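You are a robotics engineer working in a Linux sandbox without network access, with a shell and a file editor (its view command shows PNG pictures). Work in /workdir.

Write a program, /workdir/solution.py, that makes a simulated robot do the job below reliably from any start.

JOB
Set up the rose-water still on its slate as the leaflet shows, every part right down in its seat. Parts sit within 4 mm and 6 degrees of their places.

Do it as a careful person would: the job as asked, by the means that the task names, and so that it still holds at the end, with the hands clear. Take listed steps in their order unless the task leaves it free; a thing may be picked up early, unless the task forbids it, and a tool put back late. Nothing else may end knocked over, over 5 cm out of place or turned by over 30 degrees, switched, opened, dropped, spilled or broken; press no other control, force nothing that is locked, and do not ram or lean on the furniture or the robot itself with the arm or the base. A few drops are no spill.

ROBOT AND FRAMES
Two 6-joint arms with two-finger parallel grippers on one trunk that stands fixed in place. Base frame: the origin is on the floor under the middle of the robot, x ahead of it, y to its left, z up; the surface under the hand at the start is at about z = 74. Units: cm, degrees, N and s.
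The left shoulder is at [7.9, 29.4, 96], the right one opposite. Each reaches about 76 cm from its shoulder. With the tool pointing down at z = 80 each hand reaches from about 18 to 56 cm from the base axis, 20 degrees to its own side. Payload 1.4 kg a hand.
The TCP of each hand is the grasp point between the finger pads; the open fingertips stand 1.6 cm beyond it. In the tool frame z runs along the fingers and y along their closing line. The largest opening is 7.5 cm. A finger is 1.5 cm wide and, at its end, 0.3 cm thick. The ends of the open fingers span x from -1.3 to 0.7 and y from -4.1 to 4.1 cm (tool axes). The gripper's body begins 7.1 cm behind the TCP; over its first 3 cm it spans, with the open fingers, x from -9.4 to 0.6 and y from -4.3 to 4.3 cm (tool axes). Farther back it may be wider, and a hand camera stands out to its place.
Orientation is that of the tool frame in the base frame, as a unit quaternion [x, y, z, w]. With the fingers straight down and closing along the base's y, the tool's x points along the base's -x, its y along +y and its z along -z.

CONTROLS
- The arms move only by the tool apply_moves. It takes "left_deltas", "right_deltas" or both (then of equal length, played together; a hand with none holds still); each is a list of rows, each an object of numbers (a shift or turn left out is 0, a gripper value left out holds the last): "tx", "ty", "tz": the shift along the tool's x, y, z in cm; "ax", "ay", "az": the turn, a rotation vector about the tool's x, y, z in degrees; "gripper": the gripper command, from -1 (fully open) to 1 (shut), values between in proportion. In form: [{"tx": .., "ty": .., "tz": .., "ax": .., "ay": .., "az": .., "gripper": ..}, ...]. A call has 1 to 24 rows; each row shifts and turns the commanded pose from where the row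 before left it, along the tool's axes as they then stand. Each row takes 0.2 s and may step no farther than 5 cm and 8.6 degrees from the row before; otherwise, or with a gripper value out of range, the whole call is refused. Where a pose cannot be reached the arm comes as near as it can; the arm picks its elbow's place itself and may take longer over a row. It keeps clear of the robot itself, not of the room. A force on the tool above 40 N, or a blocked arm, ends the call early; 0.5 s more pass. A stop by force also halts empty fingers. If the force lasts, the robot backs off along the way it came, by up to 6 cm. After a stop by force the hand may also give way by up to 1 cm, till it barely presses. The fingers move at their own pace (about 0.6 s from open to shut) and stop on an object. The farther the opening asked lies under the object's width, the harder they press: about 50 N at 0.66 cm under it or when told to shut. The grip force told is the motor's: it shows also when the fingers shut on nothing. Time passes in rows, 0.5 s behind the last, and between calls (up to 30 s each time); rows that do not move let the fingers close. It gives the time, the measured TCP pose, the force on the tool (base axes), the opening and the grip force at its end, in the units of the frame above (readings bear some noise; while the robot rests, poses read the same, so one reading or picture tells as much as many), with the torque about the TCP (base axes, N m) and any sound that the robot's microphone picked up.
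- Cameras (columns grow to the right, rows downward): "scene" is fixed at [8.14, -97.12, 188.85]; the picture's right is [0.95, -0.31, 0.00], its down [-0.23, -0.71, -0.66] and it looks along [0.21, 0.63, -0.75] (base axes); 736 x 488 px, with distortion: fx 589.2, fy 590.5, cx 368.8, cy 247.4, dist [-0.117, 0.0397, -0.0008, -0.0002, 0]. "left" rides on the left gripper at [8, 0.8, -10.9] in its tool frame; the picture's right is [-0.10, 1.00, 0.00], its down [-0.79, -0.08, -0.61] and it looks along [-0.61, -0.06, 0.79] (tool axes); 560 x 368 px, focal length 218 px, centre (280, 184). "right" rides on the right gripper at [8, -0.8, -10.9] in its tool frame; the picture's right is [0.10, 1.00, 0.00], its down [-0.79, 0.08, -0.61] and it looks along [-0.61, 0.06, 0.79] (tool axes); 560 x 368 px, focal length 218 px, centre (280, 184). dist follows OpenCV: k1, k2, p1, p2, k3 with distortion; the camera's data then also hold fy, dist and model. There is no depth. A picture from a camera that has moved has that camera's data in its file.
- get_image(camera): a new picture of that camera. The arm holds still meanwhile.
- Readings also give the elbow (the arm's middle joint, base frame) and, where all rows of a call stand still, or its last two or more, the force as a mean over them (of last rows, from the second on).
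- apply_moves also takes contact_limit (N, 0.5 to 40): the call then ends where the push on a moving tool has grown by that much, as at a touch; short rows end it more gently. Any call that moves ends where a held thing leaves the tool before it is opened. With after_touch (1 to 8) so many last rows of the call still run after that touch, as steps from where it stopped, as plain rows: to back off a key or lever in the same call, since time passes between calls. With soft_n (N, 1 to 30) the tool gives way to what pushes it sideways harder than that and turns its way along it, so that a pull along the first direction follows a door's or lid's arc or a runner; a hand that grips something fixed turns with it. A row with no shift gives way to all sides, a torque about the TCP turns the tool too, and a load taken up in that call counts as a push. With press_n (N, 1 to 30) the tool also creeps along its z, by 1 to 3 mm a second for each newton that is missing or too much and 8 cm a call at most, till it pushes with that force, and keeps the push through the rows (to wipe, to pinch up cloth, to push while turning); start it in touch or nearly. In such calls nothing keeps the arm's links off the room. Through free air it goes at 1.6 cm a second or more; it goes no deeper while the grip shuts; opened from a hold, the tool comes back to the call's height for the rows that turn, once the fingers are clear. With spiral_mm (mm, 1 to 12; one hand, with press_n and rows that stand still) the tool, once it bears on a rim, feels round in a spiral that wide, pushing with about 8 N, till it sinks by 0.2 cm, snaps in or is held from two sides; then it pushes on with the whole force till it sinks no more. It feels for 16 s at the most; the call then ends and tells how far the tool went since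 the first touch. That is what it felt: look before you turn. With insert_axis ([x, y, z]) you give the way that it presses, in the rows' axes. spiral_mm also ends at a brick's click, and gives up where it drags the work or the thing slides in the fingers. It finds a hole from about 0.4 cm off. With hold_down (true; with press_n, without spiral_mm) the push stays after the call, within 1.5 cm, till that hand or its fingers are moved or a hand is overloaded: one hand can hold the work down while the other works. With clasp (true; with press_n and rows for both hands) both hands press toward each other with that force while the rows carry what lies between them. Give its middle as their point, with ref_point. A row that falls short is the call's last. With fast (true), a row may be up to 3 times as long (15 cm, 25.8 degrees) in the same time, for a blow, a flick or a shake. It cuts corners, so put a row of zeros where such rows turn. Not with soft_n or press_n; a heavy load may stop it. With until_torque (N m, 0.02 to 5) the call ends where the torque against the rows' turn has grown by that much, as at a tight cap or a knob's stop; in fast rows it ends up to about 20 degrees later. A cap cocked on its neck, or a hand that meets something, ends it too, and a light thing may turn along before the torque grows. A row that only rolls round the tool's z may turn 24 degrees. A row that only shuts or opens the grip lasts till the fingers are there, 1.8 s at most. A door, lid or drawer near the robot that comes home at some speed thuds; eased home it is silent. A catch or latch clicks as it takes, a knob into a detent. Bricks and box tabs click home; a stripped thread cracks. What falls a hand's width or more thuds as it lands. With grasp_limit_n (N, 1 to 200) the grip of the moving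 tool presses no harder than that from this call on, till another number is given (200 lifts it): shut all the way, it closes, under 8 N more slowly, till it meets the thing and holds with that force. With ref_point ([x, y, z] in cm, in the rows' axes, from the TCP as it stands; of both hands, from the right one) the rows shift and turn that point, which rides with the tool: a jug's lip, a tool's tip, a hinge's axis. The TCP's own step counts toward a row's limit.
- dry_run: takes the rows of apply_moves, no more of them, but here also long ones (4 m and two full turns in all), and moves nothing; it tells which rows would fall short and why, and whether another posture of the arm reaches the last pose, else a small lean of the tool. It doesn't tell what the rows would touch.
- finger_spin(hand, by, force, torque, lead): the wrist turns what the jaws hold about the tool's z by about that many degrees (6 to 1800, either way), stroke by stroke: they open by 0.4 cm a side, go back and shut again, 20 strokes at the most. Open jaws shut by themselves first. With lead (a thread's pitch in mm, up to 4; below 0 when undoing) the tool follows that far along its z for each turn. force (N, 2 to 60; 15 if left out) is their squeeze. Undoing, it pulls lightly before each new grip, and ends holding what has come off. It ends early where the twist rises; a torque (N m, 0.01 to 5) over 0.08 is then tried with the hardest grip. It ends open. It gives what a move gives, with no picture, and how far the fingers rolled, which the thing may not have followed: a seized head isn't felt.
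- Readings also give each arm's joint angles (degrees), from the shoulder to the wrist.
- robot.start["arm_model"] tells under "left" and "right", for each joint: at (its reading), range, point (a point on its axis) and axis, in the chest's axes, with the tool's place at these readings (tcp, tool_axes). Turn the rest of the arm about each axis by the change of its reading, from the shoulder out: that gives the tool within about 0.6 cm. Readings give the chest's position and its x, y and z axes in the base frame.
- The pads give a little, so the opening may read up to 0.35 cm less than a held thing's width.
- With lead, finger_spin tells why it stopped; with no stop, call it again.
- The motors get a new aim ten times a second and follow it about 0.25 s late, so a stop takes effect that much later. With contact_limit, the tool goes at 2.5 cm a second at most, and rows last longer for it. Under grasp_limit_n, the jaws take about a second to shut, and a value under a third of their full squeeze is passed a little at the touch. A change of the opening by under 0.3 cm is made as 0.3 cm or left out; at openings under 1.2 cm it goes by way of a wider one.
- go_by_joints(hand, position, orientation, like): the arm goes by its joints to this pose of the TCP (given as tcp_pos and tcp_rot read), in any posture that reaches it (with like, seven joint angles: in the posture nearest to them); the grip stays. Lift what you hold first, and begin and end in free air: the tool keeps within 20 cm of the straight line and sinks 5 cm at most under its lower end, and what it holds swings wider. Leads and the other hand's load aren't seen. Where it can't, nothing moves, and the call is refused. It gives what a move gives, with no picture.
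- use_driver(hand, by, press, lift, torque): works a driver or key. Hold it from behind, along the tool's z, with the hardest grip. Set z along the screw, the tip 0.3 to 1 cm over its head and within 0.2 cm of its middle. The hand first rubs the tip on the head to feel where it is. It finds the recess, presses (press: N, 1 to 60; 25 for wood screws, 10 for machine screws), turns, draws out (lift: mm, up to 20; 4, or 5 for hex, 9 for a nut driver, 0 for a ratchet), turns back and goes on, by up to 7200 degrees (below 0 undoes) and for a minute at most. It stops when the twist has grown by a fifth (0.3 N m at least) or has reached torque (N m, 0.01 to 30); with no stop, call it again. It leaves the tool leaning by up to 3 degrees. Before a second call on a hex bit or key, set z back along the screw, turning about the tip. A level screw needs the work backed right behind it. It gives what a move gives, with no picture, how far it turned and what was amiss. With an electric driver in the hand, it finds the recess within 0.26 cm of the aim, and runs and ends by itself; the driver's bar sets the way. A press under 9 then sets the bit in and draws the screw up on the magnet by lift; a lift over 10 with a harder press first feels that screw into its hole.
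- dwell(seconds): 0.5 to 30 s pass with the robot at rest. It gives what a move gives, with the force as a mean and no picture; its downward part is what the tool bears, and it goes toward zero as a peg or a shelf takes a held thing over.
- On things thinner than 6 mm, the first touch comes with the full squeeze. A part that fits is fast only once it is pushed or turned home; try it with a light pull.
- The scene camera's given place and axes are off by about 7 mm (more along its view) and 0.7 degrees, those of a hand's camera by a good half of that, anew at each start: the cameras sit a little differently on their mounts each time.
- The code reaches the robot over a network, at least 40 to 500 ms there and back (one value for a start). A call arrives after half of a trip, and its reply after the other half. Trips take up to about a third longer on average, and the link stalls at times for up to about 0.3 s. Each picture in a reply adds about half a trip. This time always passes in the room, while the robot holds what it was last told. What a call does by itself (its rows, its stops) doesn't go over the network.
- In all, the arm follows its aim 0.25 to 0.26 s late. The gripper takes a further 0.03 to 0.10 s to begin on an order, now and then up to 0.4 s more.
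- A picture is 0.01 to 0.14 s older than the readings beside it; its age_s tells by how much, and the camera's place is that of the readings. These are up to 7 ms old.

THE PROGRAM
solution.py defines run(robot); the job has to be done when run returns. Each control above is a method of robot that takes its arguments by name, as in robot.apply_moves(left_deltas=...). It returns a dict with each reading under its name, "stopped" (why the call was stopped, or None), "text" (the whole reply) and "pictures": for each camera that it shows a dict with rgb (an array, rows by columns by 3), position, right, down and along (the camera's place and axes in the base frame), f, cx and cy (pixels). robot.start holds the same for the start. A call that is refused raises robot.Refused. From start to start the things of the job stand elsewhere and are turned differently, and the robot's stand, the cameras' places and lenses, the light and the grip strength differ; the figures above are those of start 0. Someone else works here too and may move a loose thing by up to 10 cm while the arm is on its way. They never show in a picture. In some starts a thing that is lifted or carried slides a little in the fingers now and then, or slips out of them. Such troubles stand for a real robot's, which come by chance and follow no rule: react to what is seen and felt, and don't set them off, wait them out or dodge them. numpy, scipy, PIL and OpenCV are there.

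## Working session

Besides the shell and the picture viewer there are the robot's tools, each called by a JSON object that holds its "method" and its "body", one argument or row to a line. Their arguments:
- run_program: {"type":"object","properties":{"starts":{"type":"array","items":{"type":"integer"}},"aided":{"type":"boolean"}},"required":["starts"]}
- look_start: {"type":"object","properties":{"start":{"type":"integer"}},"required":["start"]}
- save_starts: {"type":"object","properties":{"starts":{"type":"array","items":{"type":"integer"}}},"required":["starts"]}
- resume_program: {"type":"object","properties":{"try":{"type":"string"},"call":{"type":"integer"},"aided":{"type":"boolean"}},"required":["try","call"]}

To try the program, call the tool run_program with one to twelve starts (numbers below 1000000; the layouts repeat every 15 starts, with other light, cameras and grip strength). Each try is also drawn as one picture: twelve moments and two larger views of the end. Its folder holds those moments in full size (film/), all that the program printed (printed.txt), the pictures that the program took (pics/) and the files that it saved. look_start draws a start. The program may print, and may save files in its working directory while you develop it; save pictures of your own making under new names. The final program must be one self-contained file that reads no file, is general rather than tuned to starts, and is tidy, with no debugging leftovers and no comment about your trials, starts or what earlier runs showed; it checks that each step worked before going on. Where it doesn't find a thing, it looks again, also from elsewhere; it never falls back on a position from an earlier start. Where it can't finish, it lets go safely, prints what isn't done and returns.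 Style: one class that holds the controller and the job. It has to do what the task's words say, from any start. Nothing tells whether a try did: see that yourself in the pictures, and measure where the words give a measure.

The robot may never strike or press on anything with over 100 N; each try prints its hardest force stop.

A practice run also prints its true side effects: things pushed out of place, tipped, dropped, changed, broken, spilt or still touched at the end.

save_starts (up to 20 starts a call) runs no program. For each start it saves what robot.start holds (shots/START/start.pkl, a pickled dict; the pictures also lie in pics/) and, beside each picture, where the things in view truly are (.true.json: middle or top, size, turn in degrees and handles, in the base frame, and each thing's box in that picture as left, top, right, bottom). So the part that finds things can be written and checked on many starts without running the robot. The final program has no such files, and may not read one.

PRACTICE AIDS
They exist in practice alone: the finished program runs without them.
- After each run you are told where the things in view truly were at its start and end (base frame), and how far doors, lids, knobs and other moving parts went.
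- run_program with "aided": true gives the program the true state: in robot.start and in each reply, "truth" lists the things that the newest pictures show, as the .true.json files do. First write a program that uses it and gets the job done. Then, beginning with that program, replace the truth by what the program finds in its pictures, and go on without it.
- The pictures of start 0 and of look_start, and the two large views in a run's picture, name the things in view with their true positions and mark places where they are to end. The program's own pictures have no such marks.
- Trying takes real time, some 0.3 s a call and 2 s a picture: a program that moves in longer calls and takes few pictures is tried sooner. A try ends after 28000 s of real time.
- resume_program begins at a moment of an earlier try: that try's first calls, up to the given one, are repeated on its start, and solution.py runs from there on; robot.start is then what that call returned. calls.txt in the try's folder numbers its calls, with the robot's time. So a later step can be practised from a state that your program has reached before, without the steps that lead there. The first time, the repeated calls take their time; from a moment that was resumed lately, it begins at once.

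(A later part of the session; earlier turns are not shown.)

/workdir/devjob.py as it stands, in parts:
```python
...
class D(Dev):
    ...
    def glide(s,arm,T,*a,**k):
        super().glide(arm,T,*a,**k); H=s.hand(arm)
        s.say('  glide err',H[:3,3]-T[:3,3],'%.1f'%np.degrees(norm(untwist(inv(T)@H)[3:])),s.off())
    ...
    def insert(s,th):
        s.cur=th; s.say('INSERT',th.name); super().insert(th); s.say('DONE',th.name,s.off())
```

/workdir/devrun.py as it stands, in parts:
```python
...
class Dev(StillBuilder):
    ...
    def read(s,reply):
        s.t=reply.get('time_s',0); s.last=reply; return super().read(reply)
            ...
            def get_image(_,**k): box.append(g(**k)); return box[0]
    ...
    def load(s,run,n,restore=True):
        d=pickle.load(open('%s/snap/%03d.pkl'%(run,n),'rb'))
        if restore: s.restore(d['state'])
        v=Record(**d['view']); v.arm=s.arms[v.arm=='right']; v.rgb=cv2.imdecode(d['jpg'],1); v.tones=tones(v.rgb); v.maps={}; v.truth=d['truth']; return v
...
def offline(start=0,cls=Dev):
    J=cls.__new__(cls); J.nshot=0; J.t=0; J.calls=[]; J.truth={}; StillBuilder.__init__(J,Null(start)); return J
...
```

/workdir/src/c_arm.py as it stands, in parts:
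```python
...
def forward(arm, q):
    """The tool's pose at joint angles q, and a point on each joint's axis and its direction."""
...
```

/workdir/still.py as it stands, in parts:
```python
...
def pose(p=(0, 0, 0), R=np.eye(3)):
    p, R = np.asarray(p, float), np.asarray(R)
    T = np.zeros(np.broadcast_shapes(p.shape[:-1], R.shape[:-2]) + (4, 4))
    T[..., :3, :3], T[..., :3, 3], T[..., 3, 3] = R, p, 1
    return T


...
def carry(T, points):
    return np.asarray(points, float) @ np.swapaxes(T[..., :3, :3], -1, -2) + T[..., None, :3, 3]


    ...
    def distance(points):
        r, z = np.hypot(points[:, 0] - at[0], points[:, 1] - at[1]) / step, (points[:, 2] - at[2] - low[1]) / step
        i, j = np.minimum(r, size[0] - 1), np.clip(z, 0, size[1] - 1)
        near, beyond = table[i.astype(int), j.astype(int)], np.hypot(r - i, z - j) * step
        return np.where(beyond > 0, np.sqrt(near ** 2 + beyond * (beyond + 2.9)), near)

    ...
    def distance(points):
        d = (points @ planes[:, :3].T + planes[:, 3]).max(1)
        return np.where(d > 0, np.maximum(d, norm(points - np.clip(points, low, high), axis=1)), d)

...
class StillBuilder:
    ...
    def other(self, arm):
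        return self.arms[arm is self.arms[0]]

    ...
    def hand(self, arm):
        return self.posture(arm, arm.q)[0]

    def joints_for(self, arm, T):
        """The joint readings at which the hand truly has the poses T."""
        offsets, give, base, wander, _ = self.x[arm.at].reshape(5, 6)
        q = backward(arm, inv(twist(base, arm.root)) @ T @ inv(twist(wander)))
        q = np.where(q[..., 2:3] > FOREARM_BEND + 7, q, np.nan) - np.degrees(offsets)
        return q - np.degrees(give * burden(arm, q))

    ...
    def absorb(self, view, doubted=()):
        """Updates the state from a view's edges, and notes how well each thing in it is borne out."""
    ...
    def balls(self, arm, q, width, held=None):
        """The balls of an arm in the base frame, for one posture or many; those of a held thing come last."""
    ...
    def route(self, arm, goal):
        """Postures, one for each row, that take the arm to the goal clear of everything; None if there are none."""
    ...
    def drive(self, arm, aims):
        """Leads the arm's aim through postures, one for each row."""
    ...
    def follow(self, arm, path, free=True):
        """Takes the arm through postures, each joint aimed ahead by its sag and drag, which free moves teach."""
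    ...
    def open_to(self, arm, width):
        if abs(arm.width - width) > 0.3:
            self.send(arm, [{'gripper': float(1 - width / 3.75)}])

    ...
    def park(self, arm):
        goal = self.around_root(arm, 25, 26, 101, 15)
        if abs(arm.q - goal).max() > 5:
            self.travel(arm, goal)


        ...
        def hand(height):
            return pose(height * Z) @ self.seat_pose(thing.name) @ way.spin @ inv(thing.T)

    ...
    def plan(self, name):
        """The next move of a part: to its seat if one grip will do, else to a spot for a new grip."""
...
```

View /workdir/v/a.png

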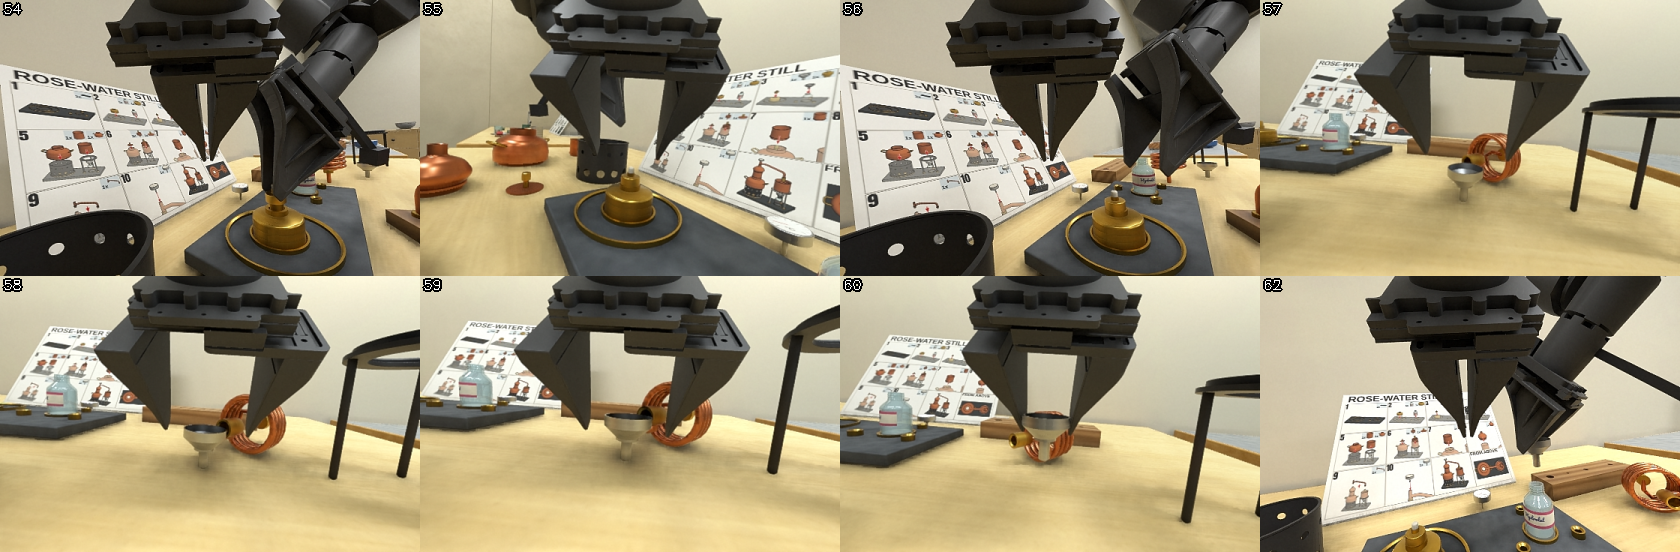

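```bash
cd /workdir && cat >> devjob.py <<'E'
def call_of(run,n):
    return [int(l.split()[0]) for l in open(f'/workdir/runs/{run}/calls.txt') if 'get_image' in l][n-1]
def resumed(robot,run,n,cls=D):
    "a builder as it stood right after look n of that run"
    J=offline(int(run.split('start')[1])%15,cls); J.log=open('log.txt','w'); os.makedirs('snap',exist_ok=True)
    v=J.load('/workdir/runs/'+run,n); J.absorb(v); J.robot=robot; J.nshot=n; return J
E
cat > solution.py <<'E'
import sys; sys.path.insert(0,'/workdir')
from devjob import *
def run(robot):
    J=resumed(robot,'013_start0',56); J.seated.append(WICK)
    p=J.plan(CONE); a=p.arm; J.park(J.other(a)); J.open_to(a,7)
    path=J.route(a,J.joints_for(a,pose(APPROACH*p.way)@J.things[CONE].T@p.grip))
    for k in range(0,len(path),2):
        J.follow(a,path[k:k+2]); b=J.balls(a,a.q,7); d=J.things[COIL].body.distance(carry(inv(J.things[COIL].T),b[:,:3]))-b[:,3]
        t=[o for o in robot.get_image(camera='scene')['truth'] if o['name']==COIL]
        print(J.hand(a)[:3,3],'%.2f'%d.min(),d.argmin(),t and (t[0]['centre'],t[0]['tilt']))
E
python3 -c "from devjob import *; print(call_of('013_start0',56),call_of('013_start0',140))"; sed -n '140,150p' runs/013_start0/calls.txt
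```

```text
142 378
140 290.3 s apply_moves
141 290.6 s get_image
142 291.5 s get_image
143 297.5 s apply_moves
144 298.7 s apply_moves
145 303.6 s apply_moves
146 303.9 s get_image
147 306.9 s apply_moves
148 307.3 s get_image
149 309.5 s apply_moves
150 309.9 s get_image
```

{"method": "resume_program", "body": {
  "try": "013_start0",
  "call": 142,
  "aided": true
}}

```text
start 0: the program ran to its end; ended at 320 s after 24 calls; force stops 0; side effects: none; picture: runs/014_start0/film.png
truly, at the start (base frame, cm): spirit burner middle [34.0, 17.0, 75.6], turned -85.0 degrees; wick holder middle [66.5, -20.5, 77.9], turned -90.0 degrees; black stove ring middle [60.6, 25.6, 78.0], turned 0.0 degrees; copper boiler middle [46.6, 43.3, 78.4], turned -141.0 degrees; petal sieve middle [46.0, 23.6, 75.4], turned 92.0 degrees; petal column middle [63.4, 49.8, 76.9], turned 87.0 degrees; copper helmet middle [35.5, 27.7, 77.4], turned -86.0 degrees; receiving bottle middle [37.2, -37.7, 77.3], turned 175.0 degrees; steel drip cone middle [44.2, -33.0, 75.9], turned 127.0 degrees; black tripod middle [42.7, -49.6, 79.9], turned -137.0 degrees; cooler pot middle [33.3, -14.9, 77.8], turned -178.0 degrees; cooling coil middle [51.9, -24.0, 79.9], turned -92.0 degrees; vapour pipe middle [38.3, 2.2, 79.7], turned -65.0 degrees; dial thermometer middle [65.9, -4.0, 75.5], turned -69.0 degrees; stepped rest middle [38.3, 2.2, 77.4], turned -65.0 degrees; slate base middle [54.8, 0.0, 75.3], turned -90.0 degrees
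truly, at the end (base frame, cm): spirit burner middle [54.8, 7.5, 77.4], turned -74.0 degrees; wick holder middle [54.8, 7.6, 79.4], turned -20.0 degrees; black stove ring middle [60.6, 25.6, 78.0], turned 0.0 degrees; copper boiler middle [46.6, 43.3, 78.4], turned -141.0 degrees; petal sieve middle [46.0, 23.6, 75.4], turned 92.0 degrees; petal column middle [63.4, 49.8, 76.9], turned 87.0 degrees; copper helmet middle [35.5, 27.7, 77.4], turned -86.0 degrees; receiving bottle middle [54.8, -8.5, 79.1], turned -144.0 degrees; steel drip cone middle [44.2, -33.0, 75.9], turned 127.0 degrees; black tripod middle [42.7, -49.6, 79.9], turned -137.0 degrees; cooler pot middle [33.3, -14.9, 77.8], turned -178.0 degrees; cooling coil middle [49.9, -38.5, 77.7], turned 50.0 degrees; vapour pipe middle [38.3, 2.2, 79.7], turned -65.0 degrees; dial thermometer middle [65.9, -4.0, 75.5], turned -69.0 degrees; drilled rest middle [66.5, -30.2, 75.7], turned -89.0 degrees; slate base middle [54.8, 0.0, 75.3], turned -90.0 degrees
[53.37  2.08 85.46] 12.76 72 ([51.9, -24.0, 79.9], 0)
[53.74 -2.91 86.83] 10.91 72 ([51.9, -24.0, 79.9], 0)
[53.48 -7.99 88.01] 8.84 53 ([51.9, -24.0, 79.9], 0)
[ 52.48 -13.68  89.38] 5.58 23 ([51.9, -24.0, 79.9], 0)
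[ 50.89 -18.66  90.01] 2.78 5 ([51.9, -24.0, 79.9], 0)
[ 49.08 -23.16  90.65] 4.09 5 ([56.8, -27.4, 79.5], 106)
[ 45.67 -27.93  90.85] 6.68 0 ([50.1, -38.1, 77.7], 90)
[ 41.55 -32.44  90.48] 11.01 0 ([49.9, -38.5, 77.7], 90)
[ 41.63 -32.27  84.6 ] 8.03 0 ([49.9, -38.5, 77.7], 90)
[ 41.58 -32.36  82.05] 7.88 6 ([49.9, -38.5, 77.7], 90)
[ 41.5  -32.4   81.29] 7.96 0 ([49.9, -38.5, 77.7], 90)
```

```bash
cd /workdir
cat > solution.py <<'E'
import sys; sys.path.insert(0,'/workdir')
from devjob import *
def run(robot):
    J=resumed(robot,'013_start0',140); a=J.arms[0]; out=open('out.txt','w')
    def fq():
        r=J.last; q=np.delete(np.array(r['left_joint angles'],float),2); T0=pose(r['left_tcp_pos'],Rotation.from_quat(r['left_tcp_rot']).as_matrix())
        T,p,ax=forward(a,q); Jm=np.radians(np.c_[np.cross(ax,T[:3,3]-p),ax].T); e=np.r_[T0[:3,3]-T[:3,3],Rotation.from_matrix(T0[:3,:3]@T[:3,:3].T).as_rotvec()]
        W=1/np.r_[[.008]*3,[np.radians(.05)]*3]; return q+np.linalg.lstsq(np.vstack([Jm*W[:,None],np.eye(6)/.035]),np.r_[e*W,np.zeros(6)],rcond=None)[0]
    def show(tag): print('%-9s'%tag,'q',fq()-q0,'lag',fq()-a.aim,'p',np.array(J.last['left_tcp_pos'])-p0,file=out)
    def wait(s): J.read(robot.dwell(seconds=s)); show('+%g'%s)
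    J.glide(a,pose(5*Z)@J.hand(a)); J.glide(a,pose(-1.5*Z)@J.hand(a),.4); q0=fq(); p0=np.array(J.last['left_tcp_pos']); print(a.lag.T,file=out)
    show('down'); wait(.5); wait(1); wait(3); wait(8)
    J.drive(a,[a.q-a.lag[:,0]]); show('centre'); wait(1); wait(8); c=a.aim.copy()
    for j,B in ((0,1.0),(2,2.0),(1,2.5)):
        e=np.eye(6)[j]; F=a.lag[j,1]
        for d in (0,0,.1,.2,.1,-.1):
            g=c+e*(F+d); J.drive(a,np.vstack([np.linspace(a.aim,g-B*e,3)[1:],g-B*e,np.linspace(g-B*e,g,6)[1:],g,g,g-F*e])); show('j%d %.1f'%(j,d))
        wait(3)
    A=2.2*np.array([.3,1,.7,.7,.5,.5])
    for d in (0,0,0,.1,.2):
        g=c+d*np.array([1,0,1,0,0,0]); J.drive(a,[g+A*s for s in (-1,-1,.85,.85,-.7,-.7,.55,.55,-.4,-.4,.25,.25,0)]); show('dith %.1f'%d)
    wait(3)
E
true
```

```text
(no output)
```

{"method": "resume_program", "body": {
  "try": "013_start0",
  "call": 378
}}

```text
start 0: the program ran to its end; ended at 865 s after 36 calls; force stops 0; side effects: still sieve is still touched; picture: runs/015_start0/film.png
truly, at the start (base frame, cm): spirit burner middle [34.0, 17.0, 75.6], turned -85.0 degrees; wick holder middle [66.5, -20.5, 77.9], turned -90.0 degrees; black stove ring middle [60.6, 25.6, 78.0], turned 0.0 degrees; copper boiler middle [46.6, 43.3, 78.4], turned -141.0 degrees; petal sieve middle [46.0, 23.6, 75.4], turned 92.0 degrees; petal column middle [63.4, 49.8, 76.9], turned 87.0 degrees; copper helmet middle [35.5, 27.7, 77.4], turned -86.0 degrees; receiving bottle middle [37.2, -37.7, 77.3], turned 175.0 degrees; steel drip cone middle [44.2, -33.0, 75.9], turned 127.0 degrees; black tripod middle [42.7, -49.6, 79.9], turned -137.0 degrees; cooler pot middle [33.3, -14.9, 77.8], turned -178.0 degrees; cooling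 coil middle [51.9, -24.0, 79.9], turned -92.0 degrees; vapour pipe middle [38.3, 2.2, 79.7], turned -65.0 degrees; dial thermometer middle [65.9, -4.0, 75.5], turned -69.0 degrees; stepped rest middle [38.3, 2.2, 77.4], turned -65.0 degrees; slate base middle [54.8, 0.0, 75.3], turned -90.0 degrees
truly, at the end (base frame, cm): spirit burner middle [54.8, 7.5, 77.4], turned -74.0 degrees; wick holder middle [54.8, 7.6, 79.4], turned -20.0 degrees; black stove ring middle [54.8, 7.6, 79.8], turned -6.0 degrees; copper boiler middle [54.8, 7.5, 87.2], turned 88.0 degrees; petal sieve middle [54.7, 7.4, 97.6], turned 62.0 degrees; petal column middle [63.4, 49.8, 76.9], turned 87.0 degrees; copper helmet middle [35.5, 27.7, 77.4], turned -86.0 degrees; receiving bottle middle [54.8, -8.5, 79.1], turned -144.0 degrees; steel drip cone middle [54.9, -8.4, 82.5], turned 164.0 degrees; black tripod middle [54.8, -8.5, 81.7], turned -90.0 degrees; cooler pot middle [54.9, -8.5, 90.8], turned -167.0 degrees; cooling coil middle [55.1, -32.1, 77.7], turned -130.0 degrees; vapour pipe middle [38.3, 2.2, 79.7], turned -65.0 degrees; dial thermometer middle [65.9, -4.0, 75.5], turned -69.0 degrees; slate base middle [54.8, 0.0, 75.3], turned -90.0 degrees; stepped rest middle [38.3, 2.2, 77.4], turned -65.0 degrees
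```

```bash
cd /workdir && cat runs/015_start0/out.txt
```

```text
[[-0.09  0.43 -0.86  0.95  0.01 -0.32]
 [ 0.24  0.91  0.57  0.61  0.39  0.36]]
down      q [0. 0. 0. 0. 0. 0.] lag [ 0.02  1.21 -1.38  1.5  -0.15 -0.12] p [0. 0. 0.]
+0.5      q [-0.01  0.    0.01  0.    0.   -0.  ] lag [ 0.01  1.22 -1.38  1.5  -0.15 -0.13] p [ 0.    0.01 -0.01]
+1        q [-0.   -0.    0.02  0.01  0.   -0.  ] lag [ 0.01  1.21 -1.37  1.51 -0.15 -0.13] p [-0.01  0.01 -0.01]
+3        q [-0.01 -0.03  0.05  0.01  0.   -0.  ] lag [ 0.01  1.18 -1.33  1.51 -0.15 -0.13] p [-0.02  0.02 -0.01]
+8        q [-0.02 -0.09  0.16 -0.05  0.   -0.01] lag [-0.01  1.12 -1.23  1.45 -0.15 -0.13] p [-0.03  0.04 -0.01]
centre    q [ 0.07 -0.06  0.42 -0.32  0.01 -0.03] lag [ 0.01  0.34 -0.37  0.48  0.05 -0.35] p [-0.04 -0.04 -0.15]
+1        q [ 0.07 -0.05  0.36 -0.28  0.01 -0.02] lag [ 0.02  0.35 -0.43  0.51  0.05 -0.35] p [-0.04 -0.05 -0.13]
+8        q [ 0.07 -0.07  0.35 -0.27  0.01 -0.02] lag [ 0.02  0.34 -0.44  0.52  0.05 -0.35] p [-0.04 -0.05 -0.11]
j0 0.0    q [-0.16 -0.04  0.03 -0.02  0.01  0.09] lag [-0.22  0.36 -0.76  0.77  0.05 -0.24] p [0.06 0.14 0.02]
j0 0.0    q [-0.02 -0.07  0.08 -0.06 -0.01  0.1 ] lag [-0.08  0.33 -0.71  0.73  0.02 -0.23] p [-0.01  0.02  0.02]
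j0 0.1    q [ 0.02 -0.08  0.07 -0.06 -0.07  0.07] lag [-0.14  0.33 -0.72  0.73 -0.03 -0.26] p [-0.03 -0.03  0.03]
j0 0.2    q [ 0.13 -0.1   0.11 -0.11 -0.09  0.18] lag [-0.13  0.31 -0.68  0.68 -0.05 -0.15] p [-0.06 -0.14  0.04]
j0 0.1    q [ 0.09 -0.09  0.11 -0.11  0.    0.19] lag [-0.07  0.31 -0.68  0.68  0.04 -0.13] p [-0.04 -0.09  0.03]
j0 -0.1   q [ 0.01 -0.2   0.61 -0.22 -0.02  0.19] lag [ 0.05  0.21 -0.18  0.58  0.01 -0.14] p [-0.13  0.03 -0.17]
+3        q [-0.   -0.2   0.62 -0.21  0.01  0.17] lag [ 0.04  0.21 -0.17  0.59  0.04 -0.16] p [-0.13  0.05 -0.18]
j2 0.0    q [ 0.08 -0.21  0.62 -0.09  0.02  0.2 ] lag [ 0.02  0.19 -0.17  0.7   0.05 -0.12] p [-0.2   0.   -0.18]
j2 0.0    q [ 0.03 -0.14  0.5   0.02  0.01  0.19] lag [-0.02  0.26 -0.29  0.81  0.05 -0.14] p [-0.18  0.04 -0.19]
j2 0.1    q [ 0.03 -0.19  0.54 -0.07  0.02  0.19] lag [-0.03  0.22 -0.35  0.72  0.06 -0.14] p [-0.16  0.04 -0.16]
j2 0.2    q [ 0.04 -0.18  0.71 -0.11  0.01  0.19] lag [-0.02  0.23 -0.27  0.68  0.05 -0.13] p [-0.2   0.04 -0.27]
j2 0.1    q [ 0.04 -0.16  0.54 -0.09  0.02  0.19] lag [-0.01  0.25 -0.34  0.7   0.05 -0.14] p [-0.16  0.02 -0.19]
j2 -0.1   q [-0.01 -0.17  0.6  -0.13  0.    0.18] lag [-0.07  0.23 -0.09  0.66  0.04 -0.15] p [-0.14  0.06 -0.2 ]
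+3        q [-0.01 -0.17  0.51 -0.12  0.01  0.17] lag [-0.06  0.23 -0.17  0.67  0.04 -0.16] p [-0.12  0.05 -0.15]
j1 0.0    q [ 0.01 -0.62  0.55 -0.17  0.01  0.17] lag [-0.05 -0.22 -0.24  0.63  0.04 -0.16] p [-0.15  0.05  0.24]
j1 0.0    q [ 0.12 -0.33  0.54 -0.15  0.03  0.2 ] lag [ 0.06  0.07 -0.25  0.64  0.06 -0.13] p [-0.18 -0.05 -0.01]
j1 0.1    q [ 0.08 -0.28  0.47 -0.06  0.03  0.19] lag [ 0.02  0.02 -0.32  0.73  0.07 -0.14] p [-0.17 -0.01 -0.03]
j1 0.2    q [-0.01 -0.15  0.46 -0.09  0.01  0.17] lag [-0.06  0.06 -0.32  0.7   0.04 -0.16] p [-0.12  0.05 -0.15]
j1 0.1    q [ 0.05 -0.2   0.11  0.19  0.14  0.21] lag [-0.01  0.1  -0.68  0.98  0.18 -0.12] p [-0.12  0.03  0.07]
j1 -0.1   q [-0.   -0.38  0.06  0.14  0.11  0.19] lag [-0.06  0.13 -0.73  0.93  0.14 -0.14] p [-0.08  0.06  0.27]
+3        q [ 0.05 -0.37  0.07  0.14  0.12  0.2 ] lag [-0.01  0.13 -0.72  0.93  0.16 -0.13] p [-0.1   0.02  0.26]
dith 0.0  q [ 0.24 -0.48  1.33 -0.51  0.24  0.07] lag [ 0.18 -0.08  0.54  0.28  0.28 -0.25] p [-0.31 -0.03 -0.31]
dith 0.0  q [ 0.09 -0.57  0.56 -0.15  0.11  0.18] lag [ 0.03 -0.17 -0.22  0.64  0.14 -0.15] p [-0.16  0.    0.19]
dith 0.0  q [ 0.05 -0.18  0.22  0.29  0.13  0.29] lag [-0.    0.23 -0.57  1.09  0.17 -0.04] p [-0.19  0.05 -0.04]
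dith 0.1  q [ 0.14 -0.31 -0.29  0.7   0.02 -0.22] lag [-0.02  0.1  -1.17  1.49  0.05 -0.55] p [-0.22 -0.02  0.32]
dith 0.2  q [ 0.29 -0.2   0.13  0.4   0.32  0.15] lag [ 0.03  0.2  -0.86  1.19  0.35 -0.17] p [-0.27 -0.08  0.02]
+3        q [ 0.37 -0.2   0.14  0.41  0.4   0.18] lag [ 0.12  0.2  -0.85  1.2   0.44 -0.15] p [-0.3  -0.13  0.01]
```

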